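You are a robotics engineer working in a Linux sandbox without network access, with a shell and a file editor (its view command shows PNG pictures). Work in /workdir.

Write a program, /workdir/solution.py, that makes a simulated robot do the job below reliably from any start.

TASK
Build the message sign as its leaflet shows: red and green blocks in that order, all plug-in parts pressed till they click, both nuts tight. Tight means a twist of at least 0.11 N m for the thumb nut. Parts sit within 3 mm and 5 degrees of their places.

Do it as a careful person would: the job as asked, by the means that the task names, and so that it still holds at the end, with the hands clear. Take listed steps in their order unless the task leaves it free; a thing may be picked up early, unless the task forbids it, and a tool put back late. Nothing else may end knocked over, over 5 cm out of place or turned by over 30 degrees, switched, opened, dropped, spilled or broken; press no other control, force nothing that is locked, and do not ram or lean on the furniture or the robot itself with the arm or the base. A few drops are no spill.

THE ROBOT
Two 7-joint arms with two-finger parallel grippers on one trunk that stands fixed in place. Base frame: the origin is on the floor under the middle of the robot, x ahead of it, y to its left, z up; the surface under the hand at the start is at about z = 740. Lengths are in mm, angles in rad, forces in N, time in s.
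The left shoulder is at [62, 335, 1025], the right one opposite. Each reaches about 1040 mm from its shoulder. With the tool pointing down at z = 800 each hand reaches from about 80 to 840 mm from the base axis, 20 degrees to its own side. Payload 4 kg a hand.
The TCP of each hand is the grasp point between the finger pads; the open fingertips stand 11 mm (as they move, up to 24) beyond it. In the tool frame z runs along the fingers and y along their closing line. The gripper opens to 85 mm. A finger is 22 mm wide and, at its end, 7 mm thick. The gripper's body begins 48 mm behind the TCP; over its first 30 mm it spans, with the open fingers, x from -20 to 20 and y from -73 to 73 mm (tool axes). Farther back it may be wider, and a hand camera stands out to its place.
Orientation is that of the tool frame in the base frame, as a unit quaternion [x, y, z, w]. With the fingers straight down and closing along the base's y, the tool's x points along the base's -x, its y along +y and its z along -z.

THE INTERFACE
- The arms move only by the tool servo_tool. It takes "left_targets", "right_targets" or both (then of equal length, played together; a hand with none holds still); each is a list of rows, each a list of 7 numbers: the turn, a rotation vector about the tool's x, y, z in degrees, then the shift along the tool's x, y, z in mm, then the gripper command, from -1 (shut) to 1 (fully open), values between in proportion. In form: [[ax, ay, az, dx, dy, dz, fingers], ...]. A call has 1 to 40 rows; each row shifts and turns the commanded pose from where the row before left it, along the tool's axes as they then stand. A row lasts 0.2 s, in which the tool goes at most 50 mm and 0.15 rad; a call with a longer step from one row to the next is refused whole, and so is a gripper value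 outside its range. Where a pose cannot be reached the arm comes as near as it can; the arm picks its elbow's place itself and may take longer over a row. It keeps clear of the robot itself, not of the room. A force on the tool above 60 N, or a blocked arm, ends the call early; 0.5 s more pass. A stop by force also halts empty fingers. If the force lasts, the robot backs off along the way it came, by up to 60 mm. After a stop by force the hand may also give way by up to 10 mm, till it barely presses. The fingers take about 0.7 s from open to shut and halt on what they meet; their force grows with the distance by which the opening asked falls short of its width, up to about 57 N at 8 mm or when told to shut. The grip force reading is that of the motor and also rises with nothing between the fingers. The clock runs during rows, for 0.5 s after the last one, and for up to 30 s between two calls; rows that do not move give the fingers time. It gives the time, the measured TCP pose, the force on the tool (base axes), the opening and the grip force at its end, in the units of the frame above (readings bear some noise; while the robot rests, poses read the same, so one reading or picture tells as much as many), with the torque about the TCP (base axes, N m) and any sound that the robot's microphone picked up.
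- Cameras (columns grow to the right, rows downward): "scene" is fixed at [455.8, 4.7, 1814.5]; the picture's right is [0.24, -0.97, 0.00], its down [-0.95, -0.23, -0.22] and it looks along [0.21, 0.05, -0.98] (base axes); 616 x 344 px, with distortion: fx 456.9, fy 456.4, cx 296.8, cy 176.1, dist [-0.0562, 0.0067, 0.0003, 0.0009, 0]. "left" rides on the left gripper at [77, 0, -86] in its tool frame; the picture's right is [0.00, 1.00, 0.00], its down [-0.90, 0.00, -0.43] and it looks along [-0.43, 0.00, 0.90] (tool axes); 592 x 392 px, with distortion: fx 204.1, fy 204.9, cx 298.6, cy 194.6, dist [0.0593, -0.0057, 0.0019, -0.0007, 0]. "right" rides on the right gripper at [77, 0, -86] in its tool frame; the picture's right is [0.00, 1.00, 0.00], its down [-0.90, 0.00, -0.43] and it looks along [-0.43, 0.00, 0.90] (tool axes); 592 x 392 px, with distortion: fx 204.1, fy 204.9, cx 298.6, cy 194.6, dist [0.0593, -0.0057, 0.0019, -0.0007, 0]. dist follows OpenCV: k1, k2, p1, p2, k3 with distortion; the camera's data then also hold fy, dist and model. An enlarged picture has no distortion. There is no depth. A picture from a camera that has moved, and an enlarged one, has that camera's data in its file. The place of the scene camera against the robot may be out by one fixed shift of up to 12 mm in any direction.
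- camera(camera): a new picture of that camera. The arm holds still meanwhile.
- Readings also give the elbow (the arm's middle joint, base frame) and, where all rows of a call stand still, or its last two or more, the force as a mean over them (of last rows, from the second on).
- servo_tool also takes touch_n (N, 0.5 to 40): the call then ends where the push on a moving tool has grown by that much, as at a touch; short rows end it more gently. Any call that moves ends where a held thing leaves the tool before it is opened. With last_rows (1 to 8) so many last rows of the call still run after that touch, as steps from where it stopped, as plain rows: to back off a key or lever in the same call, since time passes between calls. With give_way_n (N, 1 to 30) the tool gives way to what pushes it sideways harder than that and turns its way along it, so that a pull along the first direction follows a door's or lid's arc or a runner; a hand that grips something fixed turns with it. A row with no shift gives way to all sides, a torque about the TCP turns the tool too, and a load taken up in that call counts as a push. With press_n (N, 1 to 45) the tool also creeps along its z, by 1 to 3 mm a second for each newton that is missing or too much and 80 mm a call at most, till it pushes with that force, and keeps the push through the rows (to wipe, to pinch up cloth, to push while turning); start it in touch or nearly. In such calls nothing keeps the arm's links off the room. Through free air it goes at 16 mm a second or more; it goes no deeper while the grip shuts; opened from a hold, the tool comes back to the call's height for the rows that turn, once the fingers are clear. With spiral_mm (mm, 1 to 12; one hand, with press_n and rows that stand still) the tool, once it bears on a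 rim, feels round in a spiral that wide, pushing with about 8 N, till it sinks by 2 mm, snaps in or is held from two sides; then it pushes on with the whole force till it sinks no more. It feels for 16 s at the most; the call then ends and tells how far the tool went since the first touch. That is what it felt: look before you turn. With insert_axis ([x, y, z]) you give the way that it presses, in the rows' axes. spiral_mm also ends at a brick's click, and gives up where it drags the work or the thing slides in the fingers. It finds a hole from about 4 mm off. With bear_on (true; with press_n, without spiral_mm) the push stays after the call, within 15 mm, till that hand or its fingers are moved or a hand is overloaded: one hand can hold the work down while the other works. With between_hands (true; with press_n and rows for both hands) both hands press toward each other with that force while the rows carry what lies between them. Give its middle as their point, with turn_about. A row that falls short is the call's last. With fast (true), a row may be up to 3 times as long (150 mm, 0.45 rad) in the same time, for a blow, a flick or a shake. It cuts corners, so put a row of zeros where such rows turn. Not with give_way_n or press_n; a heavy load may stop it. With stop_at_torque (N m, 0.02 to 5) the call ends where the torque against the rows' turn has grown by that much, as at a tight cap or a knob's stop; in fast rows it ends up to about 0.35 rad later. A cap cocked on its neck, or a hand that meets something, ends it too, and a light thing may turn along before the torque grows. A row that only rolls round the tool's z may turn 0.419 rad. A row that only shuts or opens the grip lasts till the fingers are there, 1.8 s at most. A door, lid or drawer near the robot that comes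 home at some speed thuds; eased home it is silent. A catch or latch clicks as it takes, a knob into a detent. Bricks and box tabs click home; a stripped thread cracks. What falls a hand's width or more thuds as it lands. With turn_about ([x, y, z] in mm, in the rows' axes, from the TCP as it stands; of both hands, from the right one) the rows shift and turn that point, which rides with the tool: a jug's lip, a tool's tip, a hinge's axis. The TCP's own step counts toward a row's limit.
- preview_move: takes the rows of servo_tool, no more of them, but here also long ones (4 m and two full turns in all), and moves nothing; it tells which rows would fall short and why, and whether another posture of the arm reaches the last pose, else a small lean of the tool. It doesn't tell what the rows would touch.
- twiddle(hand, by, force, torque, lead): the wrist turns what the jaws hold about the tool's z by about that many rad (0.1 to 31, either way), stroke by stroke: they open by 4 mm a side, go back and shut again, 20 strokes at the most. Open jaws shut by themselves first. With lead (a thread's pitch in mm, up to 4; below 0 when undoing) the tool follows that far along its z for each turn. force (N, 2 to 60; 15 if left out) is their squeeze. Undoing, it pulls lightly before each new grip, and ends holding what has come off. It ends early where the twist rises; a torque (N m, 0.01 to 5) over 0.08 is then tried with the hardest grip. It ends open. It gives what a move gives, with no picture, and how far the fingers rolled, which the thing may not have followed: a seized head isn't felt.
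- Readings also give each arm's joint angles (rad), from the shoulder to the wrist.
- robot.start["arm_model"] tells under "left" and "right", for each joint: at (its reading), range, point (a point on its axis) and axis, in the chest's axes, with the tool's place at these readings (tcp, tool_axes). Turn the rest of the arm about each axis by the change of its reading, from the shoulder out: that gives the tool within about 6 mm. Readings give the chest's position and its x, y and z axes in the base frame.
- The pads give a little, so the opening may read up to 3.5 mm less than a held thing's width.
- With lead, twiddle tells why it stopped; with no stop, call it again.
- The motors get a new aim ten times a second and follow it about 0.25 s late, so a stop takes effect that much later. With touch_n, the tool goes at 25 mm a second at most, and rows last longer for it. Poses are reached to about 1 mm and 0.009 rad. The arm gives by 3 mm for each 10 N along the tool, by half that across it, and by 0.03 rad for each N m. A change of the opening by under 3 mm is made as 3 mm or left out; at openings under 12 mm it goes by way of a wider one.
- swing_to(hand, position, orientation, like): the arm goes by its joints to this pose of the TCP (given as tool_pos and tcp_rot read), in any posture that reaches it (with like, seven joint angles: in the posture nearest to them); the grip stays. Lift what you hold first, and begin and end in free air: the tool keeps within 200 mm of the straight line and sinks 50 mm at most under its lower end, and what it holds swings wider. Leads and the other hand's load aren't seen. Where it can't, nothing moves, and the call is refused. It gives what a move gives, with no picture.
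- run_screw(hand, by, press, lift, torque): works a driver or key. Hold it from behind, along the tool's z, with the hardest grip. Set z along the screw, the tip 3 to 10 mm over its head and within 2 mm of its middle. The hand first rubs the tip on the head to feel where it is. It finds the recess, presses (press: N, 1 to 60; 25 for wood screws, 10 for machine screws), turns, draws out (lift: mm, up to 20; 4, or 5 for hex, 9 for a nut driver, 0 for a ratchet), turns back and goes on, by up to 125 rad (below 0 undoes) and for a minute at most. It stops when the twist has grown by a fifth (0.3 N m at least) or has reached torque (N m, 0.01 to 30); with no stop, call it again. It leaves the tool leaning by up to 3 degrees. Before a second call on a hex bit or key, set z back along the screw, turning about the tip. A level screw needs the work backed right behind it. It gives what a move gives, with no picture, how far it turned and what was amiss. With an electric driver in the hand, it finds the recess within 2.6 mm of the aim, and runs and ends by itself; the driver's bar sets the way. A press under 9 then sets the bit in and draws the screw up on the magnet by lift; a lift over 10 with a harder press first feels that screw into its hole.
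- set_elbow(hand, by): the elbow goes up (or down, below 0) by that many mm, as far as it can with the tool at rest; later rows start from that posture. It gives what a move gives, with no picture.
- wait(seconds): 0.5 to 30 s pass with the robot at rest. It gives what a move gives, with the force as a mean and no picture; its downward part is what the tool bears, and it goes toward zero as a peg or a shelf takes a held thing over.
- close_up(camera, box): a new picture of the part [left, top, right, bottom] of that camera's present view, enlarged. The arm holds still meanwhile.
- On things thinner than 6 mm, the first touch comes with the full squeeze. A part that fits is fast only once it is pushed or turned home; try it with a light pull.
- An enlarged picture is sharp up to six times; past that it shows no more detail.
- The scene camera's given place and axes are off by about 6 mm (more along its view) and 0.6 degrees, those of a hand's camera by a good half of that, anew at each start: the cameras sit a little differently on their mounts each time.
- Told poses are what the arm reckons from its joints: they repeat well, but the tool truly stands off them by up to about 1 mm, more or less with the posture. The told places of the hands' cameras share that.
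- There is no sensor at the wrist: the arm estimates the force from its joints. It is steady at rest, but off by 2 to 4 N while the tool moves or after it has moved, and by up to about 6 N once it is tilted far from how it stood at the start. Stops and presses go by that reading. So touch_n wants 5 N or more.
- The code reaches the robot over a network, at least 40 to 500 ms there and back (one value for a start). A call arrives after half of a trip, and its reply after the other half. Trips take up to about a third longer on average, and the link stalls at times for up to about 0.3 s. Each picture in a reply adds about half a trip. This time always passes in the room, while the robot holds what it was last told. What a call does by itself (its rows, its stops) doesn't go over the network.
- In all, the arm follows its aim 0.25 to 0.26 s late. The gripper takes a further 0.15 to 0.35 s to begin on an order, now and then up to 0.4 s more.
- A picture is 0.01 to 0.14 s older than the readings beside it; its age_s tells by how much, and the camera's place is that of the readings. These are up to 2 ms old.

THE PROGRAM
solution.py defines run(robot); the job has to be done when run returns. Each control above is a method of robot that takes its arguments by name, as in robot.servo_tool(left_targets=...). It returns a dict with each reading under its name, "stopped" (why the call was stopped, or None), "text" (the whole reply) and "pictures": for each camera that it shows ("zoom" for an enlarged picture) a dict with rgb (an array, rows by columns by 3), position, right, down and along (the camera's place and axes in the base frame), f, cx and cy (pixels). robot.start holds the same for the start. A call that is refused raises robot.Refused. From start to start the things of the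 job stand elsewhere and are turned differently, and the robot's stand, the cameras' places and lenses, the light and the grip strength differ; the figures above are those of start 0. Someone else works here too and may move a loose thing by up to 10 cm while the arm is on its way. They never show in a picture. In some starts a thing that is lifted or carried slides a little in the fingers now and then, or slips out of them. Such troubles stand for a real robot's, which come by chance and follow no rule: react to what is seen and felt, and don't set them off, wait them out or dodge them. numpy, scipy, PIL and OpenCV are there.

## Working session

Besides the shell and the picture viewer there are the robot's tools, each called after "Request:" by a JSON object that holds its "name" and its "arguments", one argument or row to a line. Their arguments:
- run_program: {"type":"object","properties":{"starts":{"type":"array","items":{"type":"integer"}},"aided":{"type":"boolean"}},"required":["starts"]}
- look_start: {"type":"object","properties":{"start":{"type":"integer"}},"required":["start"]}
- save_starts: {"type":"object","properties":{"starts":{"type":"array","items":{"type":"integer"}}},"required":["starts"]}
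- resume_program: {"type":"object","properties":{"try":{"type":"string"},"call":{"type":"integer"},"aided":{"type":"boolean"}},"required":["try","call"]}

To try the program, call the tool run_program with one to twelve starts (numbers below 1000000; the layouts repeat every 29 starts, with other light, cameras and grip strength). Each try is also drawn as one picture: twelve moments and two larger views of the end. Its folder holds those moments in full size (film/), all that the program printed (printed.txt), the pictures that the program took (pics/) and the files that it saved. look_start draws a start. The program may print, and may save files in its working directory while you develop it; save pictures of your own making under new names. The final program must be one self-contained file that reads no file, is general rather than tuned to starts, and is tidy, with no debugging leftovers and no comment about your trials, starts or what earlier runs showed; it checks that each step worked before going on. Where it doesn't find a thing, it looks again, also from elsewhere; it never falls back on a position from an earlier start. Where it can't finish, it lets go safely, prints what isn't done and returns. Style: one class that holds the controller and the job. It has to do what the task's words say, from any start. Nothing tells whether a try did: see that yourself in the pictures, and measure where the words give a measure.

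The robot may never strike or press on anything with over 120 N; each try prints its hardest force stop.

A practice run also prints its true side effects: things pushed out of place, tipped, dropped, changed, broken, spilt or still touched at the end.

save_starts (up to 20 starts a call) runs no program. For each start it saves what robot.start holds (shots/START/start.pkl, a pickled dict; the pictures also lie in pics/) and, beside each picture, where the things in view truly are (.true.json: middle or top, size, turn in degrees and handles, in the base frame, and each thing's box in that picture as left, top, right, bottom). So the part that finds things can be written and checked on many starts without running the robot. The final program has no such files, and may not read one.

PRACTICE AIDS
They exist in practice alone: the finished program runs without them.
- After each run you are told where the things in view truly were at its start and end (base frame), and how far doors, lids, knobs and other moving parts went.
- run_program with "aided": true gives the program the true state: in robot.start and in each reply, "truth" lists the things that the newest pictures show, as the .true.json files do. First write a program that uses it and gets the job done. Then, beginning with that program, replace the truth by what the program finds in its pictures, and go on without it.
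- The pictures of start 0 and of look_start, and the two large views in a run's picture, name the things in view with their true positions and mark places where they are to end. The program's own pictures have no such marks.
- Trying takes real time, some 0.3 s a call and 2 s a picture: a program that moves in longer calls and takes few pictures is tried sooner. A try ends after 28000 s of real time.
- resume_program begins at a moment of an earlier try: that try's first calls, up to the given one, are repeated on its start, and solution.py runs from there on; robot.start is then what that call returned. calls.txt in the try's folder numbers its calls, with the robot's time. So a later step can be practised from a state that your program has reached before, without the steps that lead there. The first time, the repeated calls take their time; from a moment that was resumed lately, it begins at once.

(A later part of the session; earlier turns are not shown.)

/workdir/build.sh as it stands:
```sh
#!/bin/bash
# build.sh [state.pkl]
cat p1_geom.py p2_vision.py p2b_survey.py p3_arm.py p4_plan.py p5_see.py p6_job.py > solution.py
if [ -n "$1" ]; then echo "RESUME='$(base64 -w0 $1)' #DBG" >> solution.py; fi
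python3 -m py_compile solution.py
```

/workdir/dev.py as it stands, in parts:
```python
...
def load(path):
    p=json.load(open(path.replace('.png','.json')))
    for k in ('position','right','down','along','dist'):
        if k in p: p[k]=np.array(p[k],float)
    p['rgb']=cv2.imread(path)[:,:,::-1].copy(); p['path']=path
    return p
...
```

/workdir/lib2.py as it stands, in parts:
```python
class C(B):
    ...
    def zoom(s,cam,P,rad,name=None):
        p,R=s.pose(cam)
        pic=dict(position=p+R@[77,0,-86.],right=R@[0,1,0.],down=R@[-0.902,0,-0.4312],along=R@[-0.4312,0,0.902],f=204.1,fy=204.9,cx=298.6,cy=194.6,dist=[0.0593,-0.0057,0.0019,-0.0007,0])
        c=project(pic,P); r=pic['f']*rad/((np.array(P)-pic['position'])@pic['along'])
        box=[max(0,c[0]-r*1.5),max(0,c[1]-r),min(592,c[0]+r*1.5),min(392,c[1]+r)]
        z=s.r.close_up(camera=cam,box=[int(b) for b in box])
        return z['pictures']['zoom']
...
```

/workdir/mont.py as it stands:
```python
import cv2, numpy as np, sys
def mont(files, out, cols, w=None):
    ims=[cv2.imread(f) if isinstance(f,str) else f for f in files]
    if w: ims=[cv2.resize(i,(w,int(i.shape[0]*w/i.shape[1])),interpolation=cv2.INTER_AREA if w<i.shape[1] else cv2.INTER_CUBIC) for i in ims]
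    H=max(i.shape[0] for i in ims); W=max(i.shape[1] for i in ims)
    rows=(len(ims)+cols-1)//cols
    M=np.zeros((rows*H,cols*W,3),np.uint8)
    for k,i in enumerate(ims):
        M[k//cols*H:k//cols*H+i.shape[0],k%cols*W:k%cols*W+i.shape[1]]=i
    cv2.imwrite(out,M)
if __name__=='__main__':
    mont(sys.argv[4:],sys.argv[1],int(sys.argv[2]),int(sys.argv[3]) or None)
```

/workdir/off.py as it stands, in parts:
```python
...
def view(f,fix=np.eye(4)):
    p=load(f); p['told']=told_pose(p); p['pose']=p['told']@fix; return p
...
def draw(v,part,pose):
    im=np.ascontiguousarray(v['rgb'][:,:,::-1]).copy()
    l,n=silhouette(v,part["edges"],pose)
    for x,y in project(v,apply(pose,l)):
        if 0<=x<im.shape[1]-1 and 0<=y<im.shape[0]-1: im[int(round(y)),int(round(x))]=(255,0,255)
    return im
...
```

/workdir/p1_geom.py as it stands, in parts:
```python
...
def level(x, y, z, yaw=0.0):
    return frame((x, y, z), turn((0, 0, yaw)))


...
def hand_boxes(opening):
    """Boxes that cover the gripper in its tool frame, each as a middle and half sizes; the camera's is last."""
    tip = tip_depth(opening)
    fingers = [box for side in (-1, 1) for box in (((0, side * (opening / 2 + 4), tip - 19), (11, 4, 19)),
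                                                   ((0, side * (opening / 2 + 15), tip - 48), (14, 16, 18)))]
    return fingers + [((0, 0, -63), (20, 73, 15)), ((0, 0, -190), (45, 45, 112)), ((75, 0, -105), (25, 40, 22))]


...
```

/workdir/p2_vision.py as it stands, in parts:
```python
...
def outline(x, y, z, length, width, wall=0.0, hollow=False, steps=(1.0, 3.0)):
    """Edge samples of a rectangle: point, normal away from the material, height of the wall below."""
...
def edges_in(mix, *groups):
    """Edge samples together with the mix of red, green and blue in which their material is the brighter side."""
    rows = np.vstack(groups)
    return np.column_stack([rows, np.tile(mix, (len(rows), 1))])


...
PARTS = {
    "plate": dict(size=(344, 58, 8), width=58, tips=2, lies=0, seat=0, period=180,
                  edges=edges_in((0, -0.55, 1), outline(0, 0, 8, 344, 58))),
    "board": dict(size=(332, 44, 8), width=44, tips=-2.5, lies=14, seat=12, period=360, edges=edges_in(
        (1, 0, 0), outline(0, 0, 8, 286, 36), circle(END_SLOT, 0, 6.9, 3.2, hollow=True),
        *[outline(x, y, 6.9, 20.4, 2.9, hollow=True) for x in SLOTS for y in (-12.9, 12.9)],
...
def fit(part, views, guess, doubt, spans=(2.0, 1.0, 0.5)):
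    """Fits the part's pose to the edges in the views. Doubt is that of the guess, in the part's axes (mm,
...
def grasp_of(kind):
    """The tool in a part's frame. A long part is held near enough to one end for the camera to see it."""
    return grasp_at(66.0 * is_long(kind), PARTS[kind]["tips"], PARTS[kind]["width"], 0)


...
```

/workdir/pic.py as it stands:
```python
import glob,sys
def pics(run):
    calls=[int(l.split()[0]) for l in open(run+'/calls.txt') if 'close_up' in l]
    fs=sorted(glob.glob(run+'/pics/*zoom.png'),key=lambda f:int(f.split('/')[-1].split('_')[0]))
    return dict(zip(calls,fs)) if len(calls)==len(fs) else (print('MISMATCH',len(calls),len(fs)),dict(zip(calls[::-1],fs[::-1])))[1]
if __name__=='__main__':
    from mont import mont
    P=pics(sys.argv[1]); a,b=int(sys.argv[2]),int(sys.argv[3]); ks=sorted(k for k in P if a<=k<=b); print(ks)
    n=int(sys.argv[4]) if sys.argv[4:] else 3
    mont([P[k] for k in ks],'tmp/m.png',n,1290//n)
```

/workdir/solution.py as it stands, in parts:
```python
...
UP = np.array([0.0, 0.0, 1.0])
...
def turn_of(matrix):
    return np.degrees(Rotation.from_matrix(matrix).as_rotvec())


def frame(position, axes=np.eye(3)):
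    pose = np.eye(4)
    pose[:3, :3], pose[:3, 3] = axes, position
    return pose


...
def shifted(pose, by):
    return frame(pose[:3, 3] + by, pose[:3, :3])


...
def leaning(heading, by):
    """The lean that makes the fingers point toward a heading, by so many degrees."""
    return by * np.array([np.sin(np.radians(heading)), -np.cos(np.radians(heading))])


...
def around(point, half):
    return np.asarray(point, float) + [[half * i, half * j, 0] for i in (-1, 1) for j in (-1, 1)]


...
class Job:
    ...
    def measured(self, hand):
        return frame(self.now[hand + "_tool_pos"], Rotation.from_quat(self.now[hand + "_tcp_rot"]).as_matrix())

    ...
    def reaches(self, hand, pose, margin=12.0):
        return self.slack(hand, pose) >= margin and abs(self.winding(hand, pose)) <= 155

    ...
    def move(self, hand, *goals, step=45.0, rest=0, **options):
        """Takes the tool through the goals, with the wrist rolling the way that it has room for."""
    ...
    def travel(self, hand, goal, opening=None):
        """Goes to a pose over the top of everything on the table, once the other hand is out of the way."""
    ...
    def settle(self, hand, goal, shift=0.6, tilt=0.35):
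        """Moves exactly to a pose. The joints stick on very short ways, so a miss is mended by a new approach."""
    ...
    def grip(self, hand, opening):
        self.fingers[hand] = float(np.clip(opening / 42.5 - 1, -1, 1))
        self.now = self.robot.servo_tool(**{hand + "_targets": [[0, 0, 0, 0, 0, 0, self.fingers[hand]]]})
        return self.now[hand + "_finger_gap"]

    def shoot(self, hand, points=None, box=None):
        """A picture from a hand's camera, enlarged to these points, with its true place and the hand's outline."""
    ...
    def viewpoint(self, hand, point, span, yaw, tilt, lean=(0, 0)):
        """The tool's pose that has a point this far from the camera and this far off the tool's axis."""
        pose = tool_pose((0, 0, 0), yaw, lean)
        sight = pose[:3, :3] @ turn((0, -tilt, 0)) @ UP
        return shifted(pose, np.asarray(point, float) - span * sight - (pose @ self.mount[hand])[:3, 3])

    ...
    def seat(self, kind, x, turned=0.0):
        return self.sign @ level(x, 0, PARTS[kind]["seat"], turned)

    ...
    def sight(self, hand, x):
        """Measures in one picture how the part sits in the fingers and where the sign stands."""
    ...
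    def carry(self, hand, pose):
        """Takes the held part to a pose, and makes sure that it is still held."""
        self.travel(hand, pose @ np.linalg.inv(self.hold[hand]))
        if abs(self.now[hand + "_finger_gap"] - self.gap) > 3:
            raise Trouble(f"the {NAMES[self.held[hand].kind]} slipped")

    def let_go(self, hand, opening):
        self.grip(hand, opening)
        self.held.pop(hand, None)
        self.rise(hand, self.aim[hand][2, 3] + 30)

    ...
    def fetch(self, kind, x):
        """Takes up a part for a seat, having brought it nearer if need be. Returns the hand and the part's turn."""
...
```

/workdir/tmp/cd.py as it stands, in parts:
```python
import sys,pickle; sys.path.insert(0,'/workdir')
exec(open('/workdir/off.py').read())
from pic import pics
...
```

View /workdir/tmp/m.png

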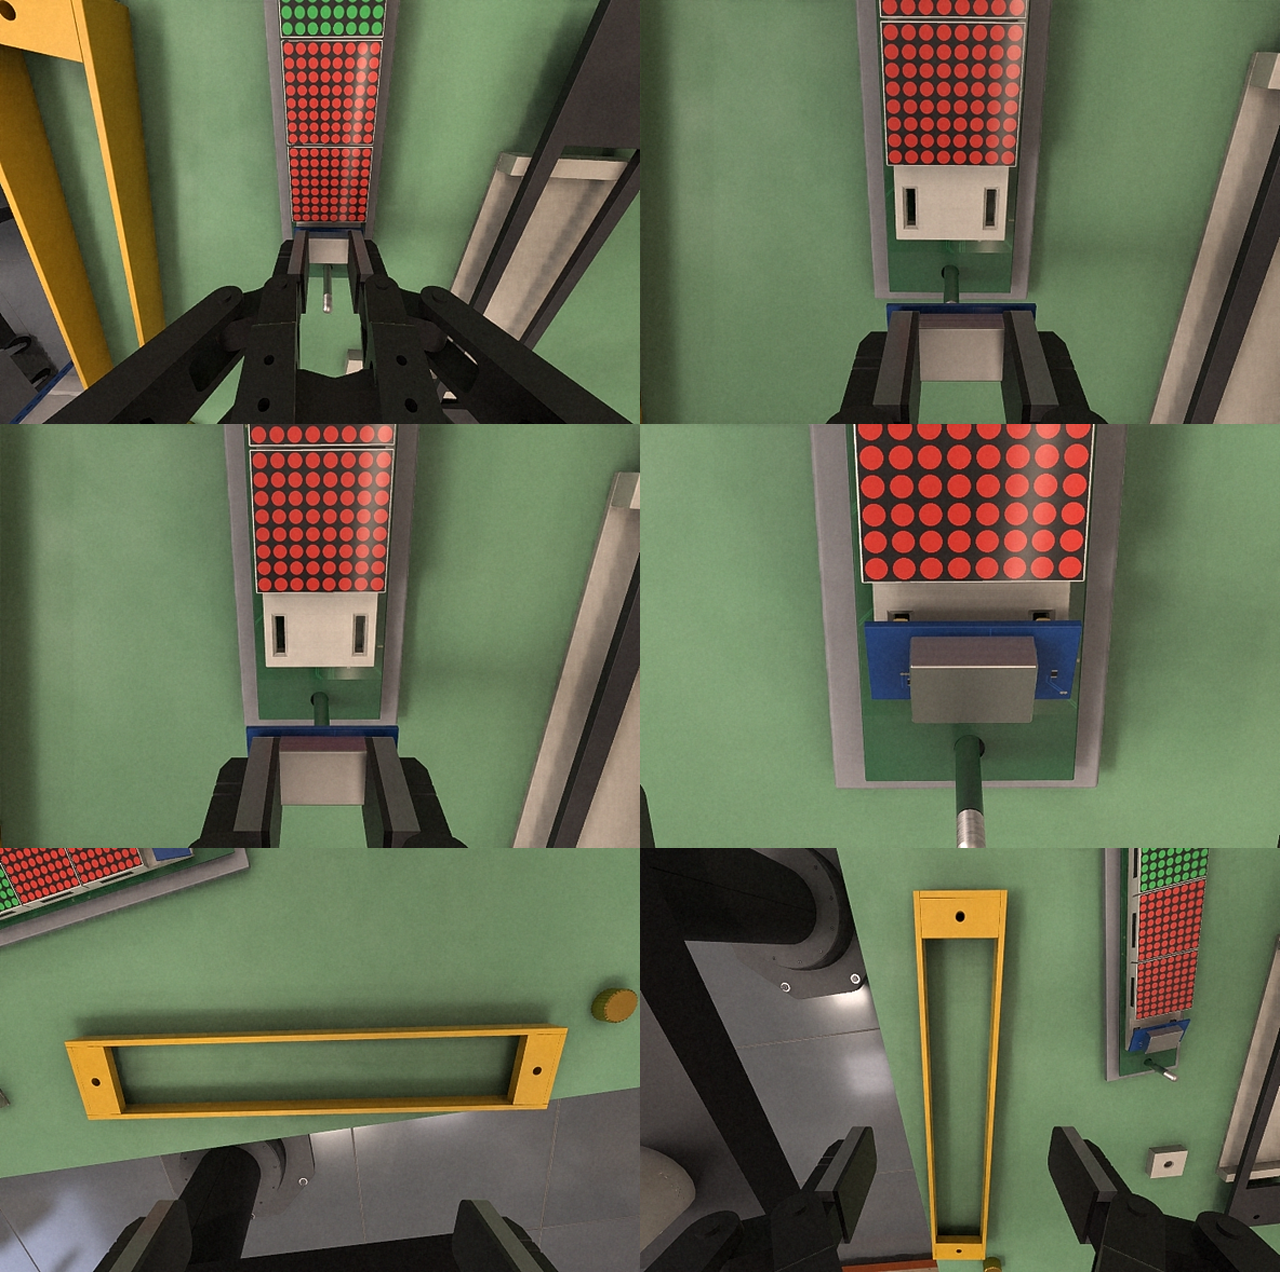

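```bash
cd /workdir && grep -E "^lower|press|push" runs/016_start6/printed.txt | cut -c1-110 | head -30; python3 - <<'E'
import glob,cv2
from mont import mont
from pic import pics
P=pics('runs/020_start6'); Q=pics('runs/016_start6'); print([k for k in sorted(Q) if k<200])
a=cv2.imread(P[868]); b=cv2.imread(P[887]); c=cv2.imread(P[507]); print(a.shape,b.shape)
ims=[a[130:330,170:470],b[110:230,400:580],c[130:250,210:390]]
mont([cv2.resize(i,(900,600),interpolation=cv2.INTER_CUBIC) for i in ims]+[Q[k] for k in sorted(Q) if k<25][-1:],'tmp/m.png',2,640)
E
```

```text
lower board right -0.39 [ 0.  -0.4  0. ] [0.21 0.32] [] False
lower green left 1.96 [-1.8 -0.6  1.2] [ 0.18 -0.13] [] False
  press 25 False [-8.8  5.6 25.9]
  press 45 True [-14.6  10.8  45.8]
lower red left 2.01 [-2.9  1.8  3.6] [-0.05 -0.27] [] False
  press 25 False [-9.   7.6 24. ]
  press 45 True [-15.2  13.8  44.8]
lower red left 6.59 [-3.1  2.4  0.3] [ 0.31 -0.04] [] False
lower red left 5.75 [-0.8  0.6  1.7] [ 0.46 -0.33] [] False
lower red left 5.4 [-3.   1.5  0.8] [ 0.51 -0.11] [] False
lower red left 5.51 [-0.9  0.7  0.9] [-0.12 -0.13] [] False
lower red left 5.49 [-1.1  0.2  0.3] [-0.17 -0.55] [] False
lower red left 1.83 [-1.1  1.1  1.8] [-0.15 -0.2 ] [] False
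  press 25 False [-8.2  8.3 25.6]
  press 45 True [-13.9  13.9  44.5]
lower green right 2.01 [-0.4 -0.1  0. ] [ 0.24 -0.33] [] False
  press 25 False [-6.  -3.9 25.1]
  press 45 True [-12.9  -7.6  45. ]
lower red right 2.15 [-0.2 -2.   1.2] [ 0.1  -0.23] [] False
  press 25 True [-5.2 -4.6 24.7]
lower red right 2.25 [ 0.2 -0.1  0.3] [ 0.41 -0.4 ] [] False
  press 25 False [-5.7 -2.9 24. ]
  press 45 True [-11.9  -8.2  44.9]
lower buzzer right 2.57 [0.8 0.  1. ] [0.36 0.15] [] False
  press 25 True [-6.5 -6.9 25.6]
lower card right 6.88 [ 0.1 -0.9  0.6] [0.68 0.15] [] False
lower card right 7.99 [ 0.2 -0.8 -0.6] [0.31 0.09] [] False
lower card right 8.35 [ 0.2 -0.3  0.2] [0.27 0.09] [] False
lower card right 9.51 [ 0.8  0.4 -0.3] [ 0.6  -0.18] [] False
lower card right 9.92 [-0.7 -0.6  1. ] [ 0.43 -0.2 ] [] False
MISMATCH 193 94
[6, 8, 10, 12, 16, 18, 20, 24, 26, 28, 30, 33, 36, 38, 40, 42, 46, 48, 50, 53, 56, 58, 60, 62, 64, 66, 68, 71, 74, 76, 78, 80, 82, 84, 88, 96, 106, 109, 113, 117, 120, 122, 124, 126, 130, 132, 134, 137, 141, 149, 168, 172, 176, 184, 197]
(393, 592, 3) (393, 592, 3)
```

View /workdir/tmp/m.png

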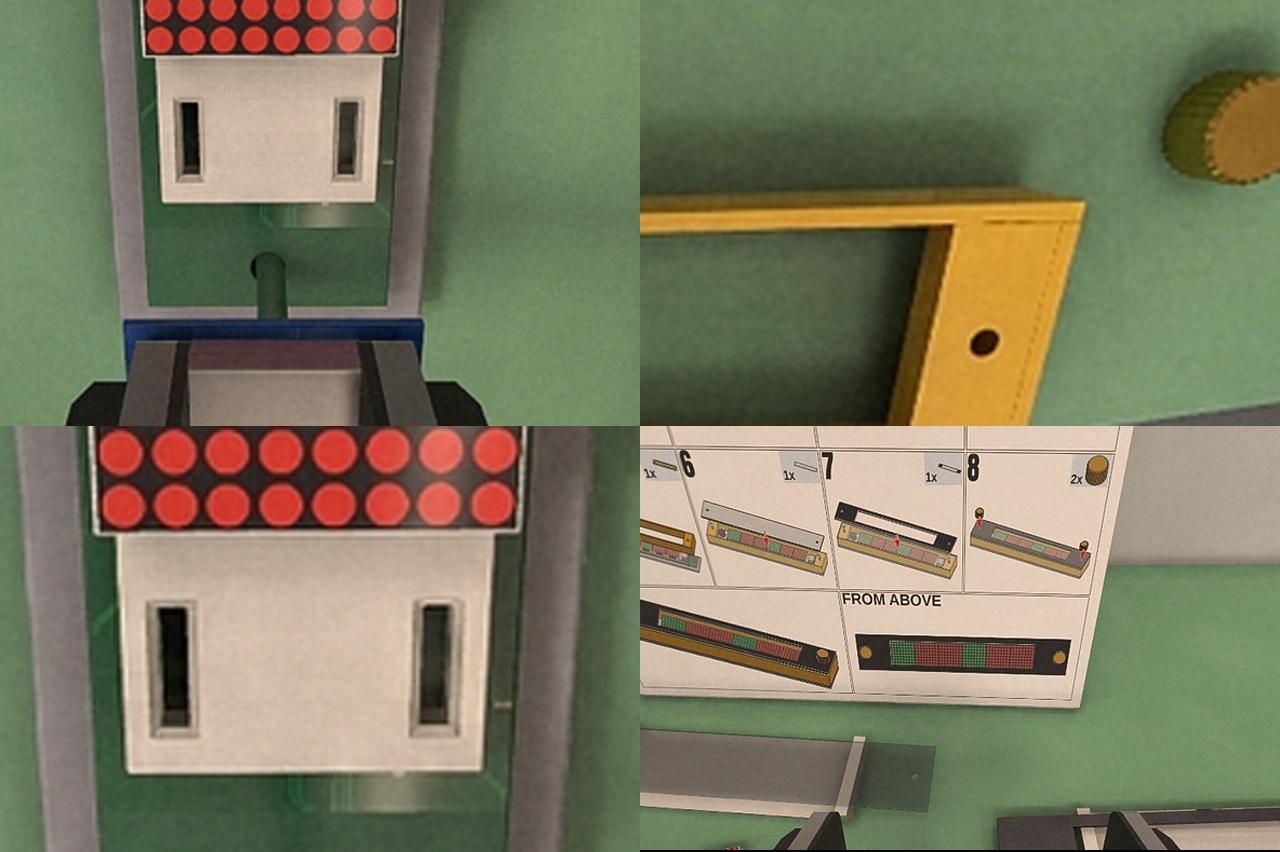

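```bash
cd /workdir && python3 - <<'E'
import glob,cv2
from mont import mont
from pic import pics
P=pics('runs/020_start6')
a=cv2.imread(P[884]); b=cv2.imread(P[889]); print(P[884],P[889])
ims=[a[130:310,170:440],b[130:230,400:550]]
mont([cv2.resize(i,(900,600),interpolation=cv2.INTER_CUBIC) for i in ims],'tmp/m.png',2,640)
E
```

```text
MISMATCH 193 94
runs/020_start6/pics/940_zoom.png runs/020_start6/pics/946_zoom.png
```

View /workdir/tmp/m.png

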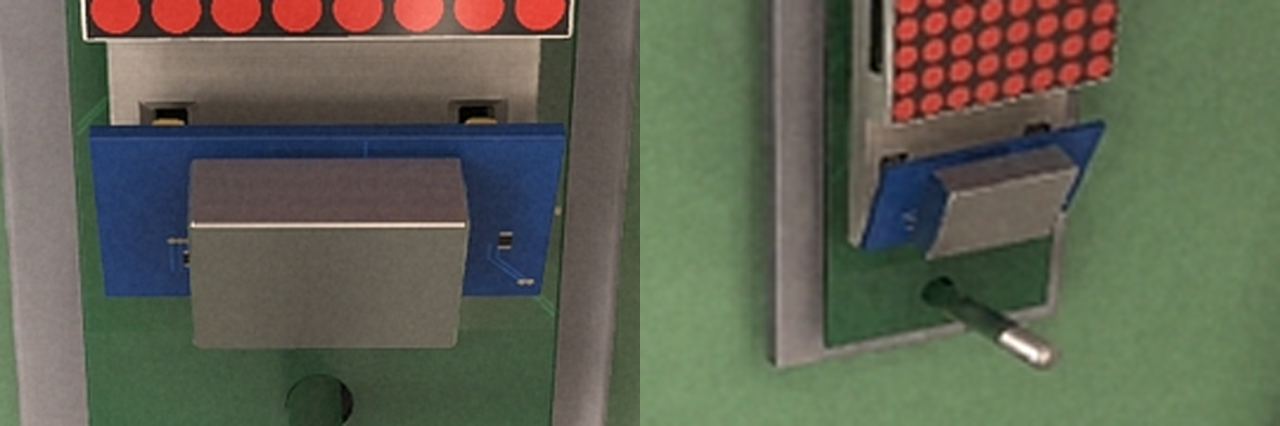

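```bash
cd /workdir && ./build.sh runs/016_start6/state_493.pkl && cat >> solution.py <<'E'
def test(self):
    kind,x="card",-132
    hand,turned=self.fetch(kind,x)
    self.carry(hand, self.seat(kind, x, turned) @ frame((-20,0,42)))
    self.sight(hand,x)
    def tool(h,dx=0,dy=0): return shifted(self.seat(kind, x, turned)@frame((dx,dy,0)), h * UP) @ np.linalg.inv(self.hold[hand])
    def rel(): 
        m=np.linalg.inv(self.seat(kind,x,turned))@self.measured(hand)@self.hold[hand]; return m[:3,3].round(2),turn_of(m[:3,:3]).round(2)
    self.move(hand,tool(25)); self.settle(hand,tool(11)); 
    self.shoot(hand,around(self.seat(kind,x)[:3,3]+(0,0,10),25))
    self.move(hand,tool(-1),step=1,touch_n=5); print(rel(),self.now[hand+'_ft_force'])
    self.shoot(hand,around(self.seat(kind,x)[:3,3]+(0,0,10),25))
    self.grip(hand,30)
    self.shoot(hand,around(self.seat(kind,x)[:3,3]+(0,0,10),25))
    self.let_go(hand,40)
    p=self.seat(kind,x)[:3,3]+(0,0,7)
    for yaw,heading,lean,tilt in ((95+180,0,0,25),(90,0,50,0),(180,80,50,0),(180,40,52,0)):
        v=self.viewpoint(hand,p,230,yaw if lean==0 else (90 if heading==0 else 90+heading),tilt,leaning(heading,lean)); print(v[:3,3],self.reaches(hand,v))
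        self.travel(hand,v,85); self.shoot(hand,np.vstack([around(p,22),around(p+(0,0,10),22)]))
Job.run=test
E
```

```text
(no output)
```

Request:
{"name": "resume_program", "arguments": {
  "try": "016_start6",
  "call": 493
}}

```text
start 6: the program ran to its end; ended at 851 s after 38 calls; force stops 0; side effects: none; picture: runs/022_start6/film.png
truly, at the start (base frame, mm): sign back plate middle [538.0, -100.0, 764.0], turned -85.0 degrees; driver board middle [423.0, 68.0, 758.0], turned -81.0 degrees; sign surround middle [394.0, -294.0, 752.0], turned -97.0 degrees; sign window middle [748.0, 109.0, 755.0], turned -94.0 degrees; sign bezel middle [678.0, -285.0, 756.0], turned -88.0 degrees; green dot matrix block middle [521.0, 174.0, 747.0], turned -32.0 degrees; red dot matrix block middle [560.0, 288.0, 747.0], turned -139.0 degrees; red dot matrix block middle [570.0, -424.0, 747.0], turned -108.0 degrees; green dot matrix block middle [497.0, -402.0, 747.0], turned 121.0 degrees; red dot matrix block middle [658.0, 92.0, 747.0], turned 11.0 degrees; red dot matrix block middle [413.0, 323.0, 747.0], turned -49.0 degrees; controller card middle [658.0, -59.0, 747.0], turned -145.0 degrees; buzzer middle [610.0, -277.0, 748.0], turned -124.0 degrees; thumb nut middle [599.0, -486.0, 747.0], turned -8.0 degrees; thumb nut middle [408.0, -507.0, 747.0], turned -18.0 degrees; parts rest middle [423.0, 68.0, 747.0], turned -81.0 degrees
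truly, at the end (base frame, mm): sign back plate middle [535.0, -100.0, 764.0], turned -84.0 degrees; driver board middle [535.0, -100.0, 756.0], turned -84.0 degrees; sign surround middle [394.0, -294.0, 752.0], turned -97.0 degrees; sign window middle [748.0, 109.0, 755.0], turned -94.0 degrees; sign bezel middle [678.0, -285.0, 756.0], turned -88.0 degrees; green dot matrix block middle [524.0, -4.0, 762.0], turned -84.0 degrees; red dot matrix block middle [533.0, -81.0, 762.0], turned 96.0 degrees; red dot matrix block middle [541.0, -158.0, 762.0], turned -84.0 degrees; green dot matrix block middle [537.0, -120.0, 762.0], turned -84.0 degrees; red dot matrix block middle [529.0, -42.0, 762.0], turned -84.0 degrees; red dot matrix block middle [545.0, -197.0, 762.0], turned -84.0 degrees; controller card middle [549.0, -234.0, 766.0], turned -85.0 degrees; buzzer middle [521.0, 31.0, 762.0], turned -28.0 degrees; parts rest middle [423.0, 68.0, 747.0], turned -81.0 degrees; buzzer holder middle [590.0, -370.0, 745.0], turned -90.0 degrees; parts rest middle [678.0, -285.0, 747.0], turned -88.0 degrees
  locate card 0.67 0.9 [657.8 -58.5 740. ] 35.24
  locate card 0.65 0.87 [658.1 -58.6 740.1] 35.23
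pick card right 9.9 0 [-0.5  0.2 -0.3] None
     [(0.75, -0.2, -0.9), (0.75, -0.4, -1.2), (0.23, 0.2, -7.5), (0.22, -0.1, -8.1)]
  held 0.75 [-0.19 -0.   -0.88] [-0.    0.24 -0.02]
  sign 1.0 [537.06 -99.65 739.83] 95.18 [0.14 0.31 0.27]
   settle [-0.42  0.26 -0.29] [-0.22  0.22 -0.26]
(array([ 0.43, -0.19,  4.81]), array([ 0.07,  0.21, -0.26])) [0.0, 0.5, -0.1]
[ 546.83 -210.56  884.5 ] True
[ 438.63 -154.6   854.76] True
SHORT right  [ 4.38 -0.09  1.47] 5.312478144791828 503.3480174580006 []
SHORT right  [3.29 1.64 1.57] 2.7534201607902857 503.21599517299154 []
[ 454.45 -326.51  854.76] True
SHORT right  [-10.92 172.23   1.03] 77.78838142674294 313.23184564287885 []
SHORT right  [ -9.62 170.83   1.54] 77.3811487621207 312.9526231079044 []
[ 412.82 -245.48  850.85] True
SHORT right  [31.86 89.8   5.25] 37.138029429560525 552.8157264179944 []
SHORT right  [32.46 89.49  6.12] 36.65633930336095 552.965968079155 []
```

```bash
cd /workdir && python3 - <<'E'
import glob,cv2
from mont import mont
fs=sorted(glob.glob(sorted(glob.glob('runs/*'))[-1]+'/pics/*zoom.png')); print(fs)
mont(fs[-7:],'tmp/m.png',3,500)
E
```

```text
['runs/022_start6/pics/540_zoom.png', 'runs/022_start6/pics/543_zoom.png', 'runs/022_start6/pics/546_zoom.png', 'runs/022_start6/pics/554_zoom.png', 'runs/022_start6/pics/559_zoom.png', 'runs/022_start6/pics/561_zoom.png', 'runs/022_start6/pics/563_zoom.png', 'runs/022_start6/pics/569_zoom.png', 'runs/022_start6/pics/573_zoom.png', 'runs/022_start6/pics/576_zoom.png', 'runs/022_start6/pics/579_zoom.png']
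```

View /workdir/tmp/m.png

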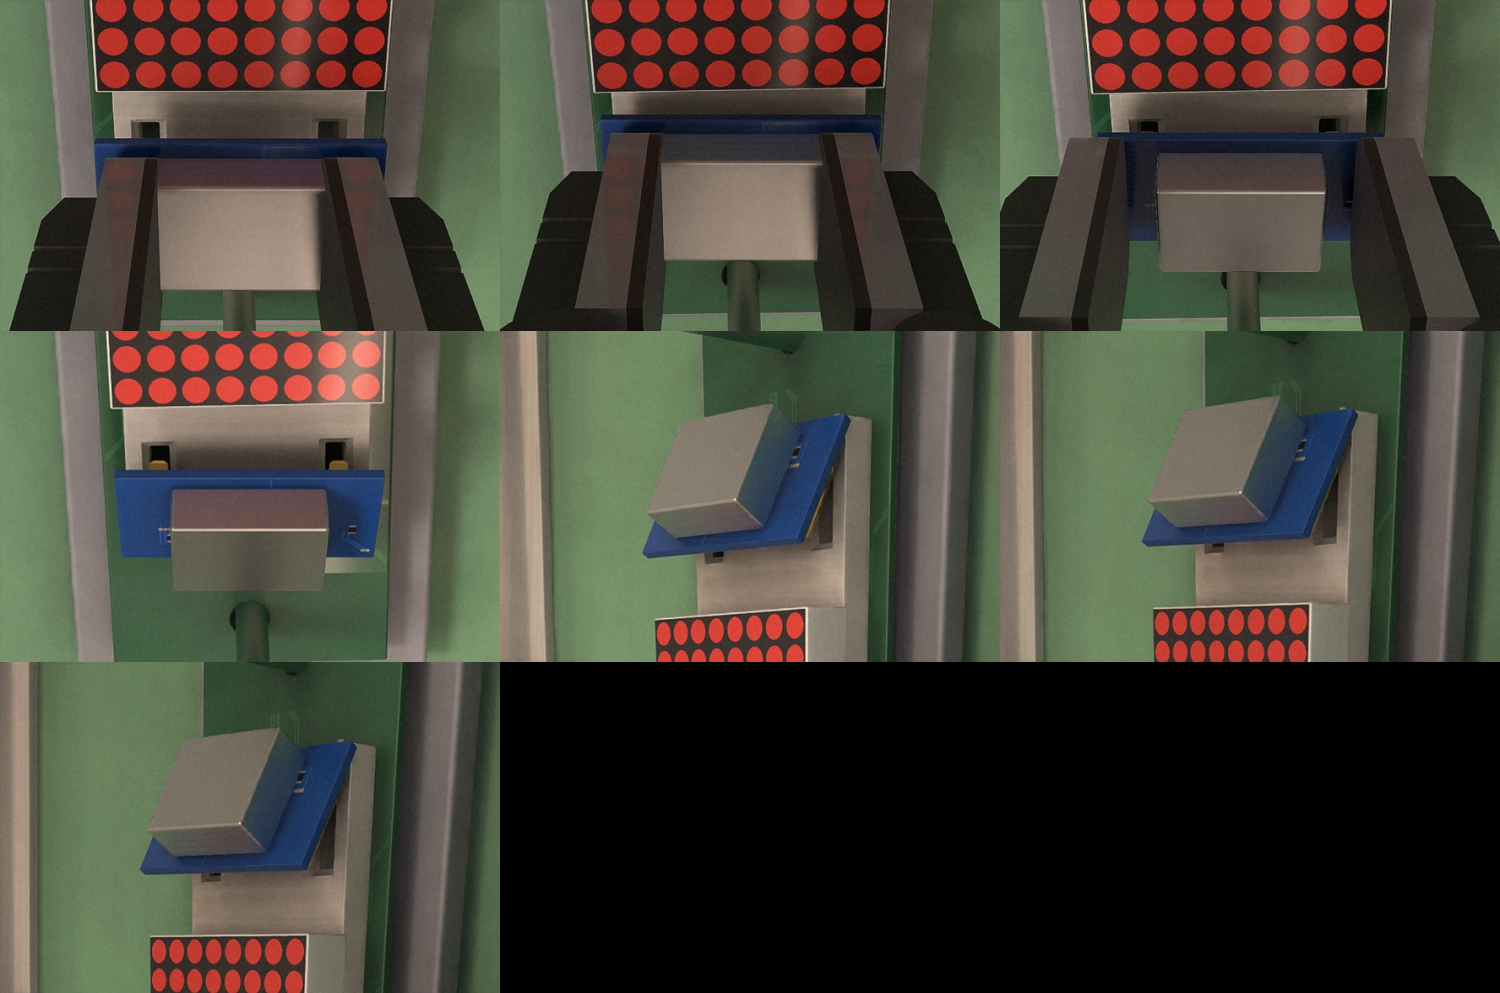

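```bash
cd /workdir && cat > tmp/cd2.py <<'E'
import sys,pickle; sys.path.insert(0,'/workdir')
exec(open('/workdir/off.py').read())
d=pickle.load(open('runs/016_start6/state_493.pkl','rb'))[0]
fs=sorted(glob.glob('runs/022_start6/pics/*zoom.png'))[3:]
def V(f,hand,gap):
    v=view(f,d['fix'][hand]); v['tool']=v['told']@np.linalg.inv(d['mount'][hand]); v['boxes']=[(v['tool']@frame(m),np.add(h,1.)) for m,h in hand_boxes(gap)[:-1]]; return v
sign=level(537.06,-99.65,739.83,95.18); I=np.linalg.inv(sign)
ims=[]
for f,gap in zip(fs,(22,22,22,30,85,85,85,85)):
    v=V(f,'right',gap)
    p,a,l=fit(PARTS['red'],[v],sign@level(-96.5,0,15),(2,2,.3,.1,.1,2),spans=(1.5,1,.5)); m=I@p
    t=I@v['tool']@np.linalg.inv(grasp_of('card'))
    print(f[-12:],round(a,2),m[:3,3],turn_of(m[:3,:3]),'tool',t[:3,3],turn_of(t[:3,:3]))
    if len(ims)<3: ims.append(draw(v,dict(edges=np.vstack([PARTS['card']['edges'],edges_in((1,0,0),outline(0,12.9,0,12,2.5,steps=(.5,.5)),outline(0,-12.9,0,12,2.5,steps=(.5,.5)))])),sign@t))
mont(ims[1:],'tmp/m.png',2,640)
E
python3 tmp/cd2.py
```

```text
554_zoom.png 1.0 [-96.74  -0.01  14.89] [0.   0.   0.08] tool [-151.45    1.25   56.5 ] [ 0.14  0.09 -0.24]
559_zoom.png 1.0 [-96.86  -0.29  15.06] [0.  0.  0.1] tool [-131.54    0.17   26.9 ] [ 0.08  0.09 -0.19]
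561_zoom.png 1.0 [-97.14   0.69  15.16] [0.   0.01 1.09] tool [-131.84    0.43   20.8 ] [ 0.14  0.09 -0.2 ]
563_zoom.png 1.0 [-97.12   0.67  15.12] [0.   0.   1.09] tool [-131.82    0.42   20.8 ] [ 0.13  0.09 -0.21]
569_zoom.png 1.0 [-97.36   0.78  15.09] [0.   0.01 1.1 ] tool [-110.81    1.33  113.31] [ 0.03  0.03 -0.2 ]
573_zoom.png 1.0 [-96.85   1.31  14.91] [ 0.02 -0.    1.08] tool [-46.52  76.14  95.37] [  5.5   73.58 161.58]
576_zoom.png 1.0 [-97.05   1.18  14.89] [ 0.03 -0.    1.08] tool [-49.25  73.69  94.64] [  5.56  72.28 163.7 ]
579_zoom.png 1.0 [-97.09   1.25  14.89] [ 0.03 -0.    1.11] tool [-49.37  73.52  95.13] [  -4.89  -71.94 -164.9 ]
```

View /workdir/tmp/m.png

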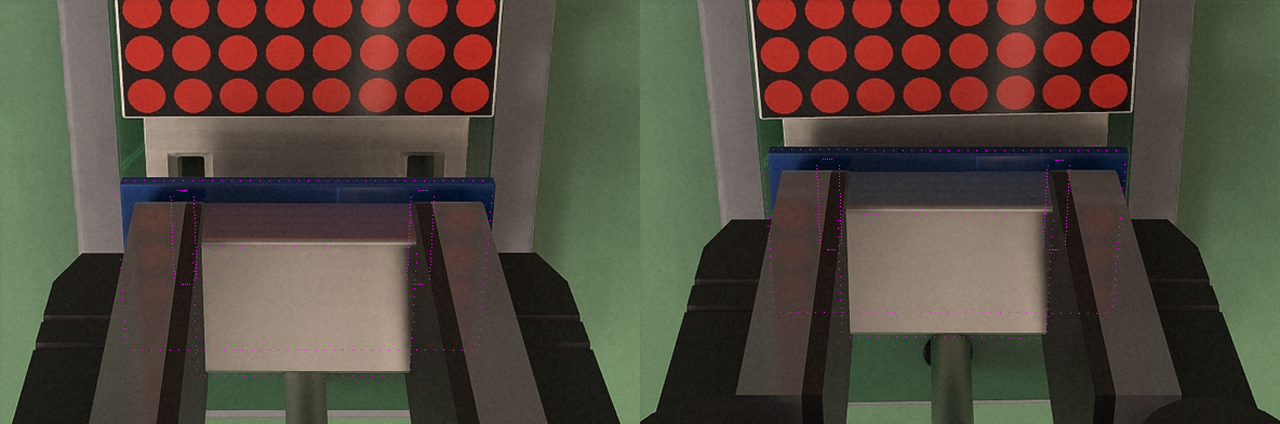

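```bash
cd /workdir && python3 - <<'E'
import glob,cv2,numpy as np
from mont import mont
fs=sorted(glob.glob('runs/022_start6/pics/*zoom.png'))
gs=sorted(glob.glob('runs/018_start6/pics/*zoom.png'))
g=lambda i:(255*(i/255.)**.5).astype(np.uint8)
ims=[g(cv2.imread(fs[-3])[80:280,160:460]),g(cv2.imread(fs[-4])[100:300,120:470]),g(cv2.imread(gs[2])[50:350,120:570]),g(cv2.imread(gs[3])[80:340,130:520])]
mont([cv2.resize(i,(900,600),interpolation=cv2.INTER_CUBIC) for i in ims],'tmp/m.png',2,700)
E
```

```text
(no output)
```

View /workdir/tmp/m.png

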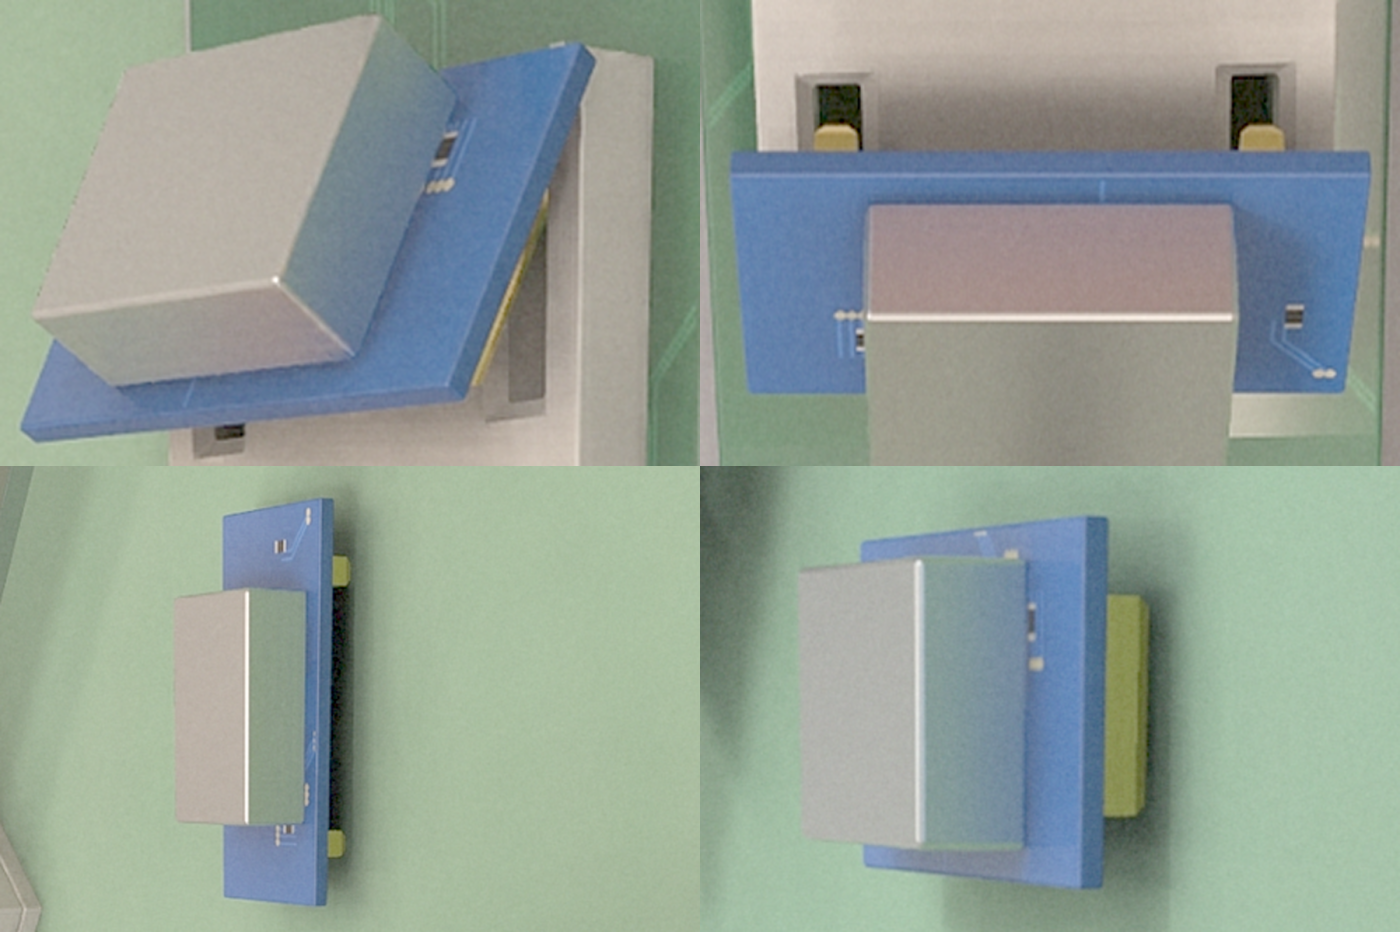

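```bash
cd /workdir && ./build.sh runs/016_start6/state_493.pkl && cat >> solution.py <<'E'
def test(self):
    kind,x="card",-132
    hand,turned=self.fetch(kind,x)
    def tool(h,dx=0,dy=0): return shifted(self.seat(kind, x, turned)@frame((dx,dy,0)), h * UP) @ np.linalg.inv(self.hold[hand])
    def rel(): 
        m=np.linalg.inv(self.seat(kind,x,turned))@self.measured(hand)@self.hold[hand]; return m[:3,3].round(2),turn_of(m[:3,:3]).round(2),self.now[hand+'_ft_force'],'snap' in self.heard
    for turned in (180-turned,turned):
        print('turned',turned)
        self.carry(hand, self.seat(kind, x, turned) @ frame((-20,0,42)))
        self.sight(hand,x)
        self.move(hand,tool(25)); self.settle(hand,tool(11)); 
        self.move(hand,tool(-1),step=3,touch_n=6); print(rel())
        for f in (10,16,25):
            self.move(hand,rest=6,press_n=f); print(f,rel())
        self.shoot(hand,around(self.seat(kind,x)[:3,3]+(0,0,10),25))
        if rel()[0][2]<2: break
        self.move(hand,rest=6,press_n=2); self.move(hand,tool(25))
Job.run=test
E
```

```text
(no output)
```

Request:
{"name": "resume_program", "arguments": {
  "try": "016_start6",
  "call": 493
}}

```text
start 6: the program ran to its end; ended at 832 s after 21 calls; force stops 0; side effects: sign card is still touched; picture: runs/023_start6/film.png
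truly, at the start (base frame, mm): sign back plate middle [538.0, -100.0, 764.0], turned -85.0 degrees; driver board middle [423.0, 68.0, 758.0], turned -81.0 degrees; sign surround middle [394.0, -294.0, 752.0], turned -97.0 degrees; sign window middle [748.0, 109.0, 755.0], turned -94.0 degrees; sign bezel middle [678.0, -285.0, 756.0], turned -88.0 degrees; green dot matrix block middle [521.0, 174.0, 747.0], turned -32.0 degrees; red dot matrix block middle [560.0, 288.0, 747.0], turned -139.0 degrees; red dot matrix block middle [570.0, -424.0, 747.0], turned -108.0 degrees; green dot matrix block middle [497.0, -402.0, 747.0], turned 121.0 degrees; red dot matrix block middle [658.0, 92.0, 747.0], turned 11.0 degrees; red dot matrix block middle [413.0, 323.0, 747.0], turned -49.0 degrees; controller card middle [658.0, -59.0, 747.0], turned -145.0 degrees; buzzer middle [610.0, -277.0, 748.0], turned -124.0 degrees; thumb nut middle [599.0, -486.0, 747.0], turned -8.0 degrees; thumb nut middle [408.0, -507.0, 747.0], turned -18.0 degrees; parts rest middle [423.0, 68.0, 747.0], turned -81.0 degrees
truly, at the end (base frame, mm): sign back plate middle [537.0, -100.0, 764.0], turned -85.0 degrees; driver board middle [538.0, -100.0, 756.0], turned -85.0 degrees; sign surround middle [394.0, -294.0, 752.0], turned -97.0 degrees; sign window middle [748.0, 109.0, 755.0], turned -94.0 degrees; sign bezel middle [678.0, -285.0, 756.0], turned -88.0 degrees; green dot matrix block middle [529.0, -3.0, 762.0], turned -85.0 degrees; red dot matrix block middle [536.0, -80.0, 762.0], turned 95.0 degrees; red dot matrix block middle [543.0, -158.0, 762.0], turned -85.0 degrees; green dot matrix block middle [539.0, -119.0, 762.0], turned -85.0 degrees; red dot matrix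 block middle [532.0, -42.0, 762.0], turned -85.0 degrees; red dot matrix block middle [546.0, -196.0, 762.0], turned -85.0 degrees; controller card middle [550.0, -231.0, 764.0], turned 95.0 degrees; buzzer middle [525.0, 32.0, 762.0], turned -29.0 degrees; thumb nut middle [599.0, -486.0, 747.0], turned -8.0 degrees; parts rest middle [678.0, -285.0, 747.0], turned -88.0 degrees; power outlet middle [640.0, 575.0, 754.0], turned -90.0 degrees
  locate card 0.67 0.9 [657.8 -58.5 740. ] 35.24
  locate card 0.64 0.87 [658.1 -58.6 740.1] 35.22
pick card right 9.9 0 [ 0.8 -0.2  0.6] None
turned 180
     [(0.7, -0.1, -0.5), (0.72, -0.3, -0.9), (0.2, 0.2, -7.5), (0.21, -0.1, -8.1)]
  held 0.72 [-0.28  0.01 -0.89] [-0.02  0.63 -0.13]
  sign 0.98 [537.34 -99.64 739.95] 95.22 [0.17 0.38 0.27]
(array([-0.05, -0.07,  4.28]), array([-0.12,  0.22,  0.08]), [0.2, 0.0, 0.4], False)
10 (array([-0.07,  0.28,  4.08]), array([-0.03,  0.3 ,  0.08]), [-2.6, -0.5, 9.9], False)
16 (array([-0.09, -0.02,  3.58]), array([-0.03,  0.3 ,  0.08]), [-4.3, -1.0, 15.4], False)
25 (array([-0.24,  0.6 ,  1.98]), array([-0.03,  0.3 ,  0.08]), [-7.5, -2.0, 24.0], False)
```

```bash
cd /workdir && sed -i 's/for turned in (180-turned,turned):/for turned in (turned,):/; s/for f in (10,16,25):/for f in (10,16,25,35,45):/' solution.py
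```

```text
(no output)
```

Request:
{"name": "resume_program", "arguments": {
  "try": "016_start6",
  "call": 493
}}

```text
start 6: the program ran to its end; ended at 834 s after 23 calls; force stops 0; side effects: sign card is still touched; picture: runs/024_start6/film.png
truly, at the start (base frame, mm): sign back plate middle [538.0, -100.0, 764.0], turned -85.0 degrees; driver board middle [423.0, 68.0, 758.0], turned -81.0 degrees; sign surround middle [394.0, -294.0, 752.0], turned -97.0 degrees; sign window middle [748.0, 109.0, 755.0], turned -94.0 degrees; sign bezel middle [678.0, -285.0, 756.0], turned -88.0 degrees; green dot matrix block middle [521.0, 174.0, 747.0], turned -32.0 degrees; red dot matrix block middle [560.0, 288.0, 747.0], turned -139.0 degrees; red dot matrix block middle [570.0, -424.0, 747.0], turned -108.0 degrees; green dot matrix block middle [497.0, -402.0, 747.0], turned 121.0 degrees; red dot matrix block middle [658.0, 92.0, 747.0], turned 11.0 degrees; red dot matrix block middle [413.0, 323.0, 747.0], turned -49.0 degrees; controller card middle [658.0, -59.0, 747.0], turned -145.0 degrees; buzzer middle [610.0, -277.0, 748.0], turned -124.0 degrees; thumb nut middle [599.0, -486.0, 747.0], turned -8.0 degrees; thumb nut middle [408.0, -507.0, 747.0], turned -18.0 degrees; parts rest middle [423.0, 68.0, 747.0], turned -81.0 degrees
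truly, at the end (base frame, mm): sign back plate middle [538.0, -100.0, 764.0], turned -85.0 degrees; driver board middle [538.0, -100.0, 756.0], turned -85.0 degrees; sign surround middle [394.0, -294.0, 752.0], turned -97.0 degrees; sign window middle [748.0, 109.0, 755.0], turned -94.0 degrees; sign bezel middle [678.0, -285.0, 756.0], turned -88.0 degrees; green dot matrix block middle [529.0, -3.0, 762.0], turned -85.0 degrees; red dot matrix block middle [536.0, -80.0, 762.0], turned 95.0 degrees; red dot matrix block middle [543.0, -158.0, 762.0], turned -85.0 degrees; green dot matrix block middle [540.0, -119.0, 762.0], turned -85.0 degrees; red dot matrix block middle [533.0, -42.0, 762.0], turned -85.0 degrees; red dot matrix block middle [547.0, -196.0, 762.0], turned -85.0 degrees; controller card middle [550.0, -231.0, 762.0], turned -85.0 degrees; buzzer middle [526.0, 32.0, 762.0], turned -29.0 degrees; thumb nut middle [408.0, -507.0, 747.0], turned -18.0 degrees; parts rest middle [678.0, -285.0, 747.0], turned -88.0 degrees; buzzer holder middle [590.0, -370.0, 745.0], turned -90.0 degrees
  locate card 0.66 0.91 [657.9 -58.5 740. ] 35.27
  locate card 0.64 0.83 [658.1 -58.6 740.2] 35.27
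pick card right 9.9 0 [ 0.4 -0.   0.2] None
turned 0
     [(0.75, -0.2, -0.7), (0.77, -0.4, -1.0), (0.24, 0.2, -7.5), (0.25, -0.1, -8.1)]
  held 0.77 [-0.38 -0.   -1.02] [0.01 0.24 0.04]
  sign 1.0 [537.24 -99.5  739.81] 95.19 [0.13 0.31 0.27]
(array([-0.33, -0.31,  4.53]), array([ 0.09,  0.23, -0.05]), [-0.4, 0.3, 0.3], False)
10 (array([-0.35, -0.7 ,  4.13]), array([-0.06,  0.39, -0.05]), [-1.4, -0.2, 9.1], False)
16 (array([-0.34, -0.5 ,  3.73]), array([-0.06,  0.39, -0.05]), [-3.6, -0.6, 16.3], False)
25 (array([-0.22, -0.86,  2.73]), array([-0.15,  0.32,  0.11]), [-5.5, -1.5, 24.6], False)
35 (array([-0.17, -0.92, -0.97]), array([-0.23,  0.4 ,  0.11]), [-8.8, -2.3, 33.7], True)
45 (array([ 0.08, -0.89, -2.67]), array([-0.3 ,  0.49,  0.03]), [-11.7, -3.7, 45.1], False)
```

```bash
cd /workdir && python3 - <<'E'
import glob,cv2
from mont import mont
mont([sorted(glob.glob(r+'/pics/*zoom.png'))[-1] for r in sorted(glob.glob('runs/*'))[-2:]],'tmp/m.png',2,600)
E
```

```text
(no output)
```

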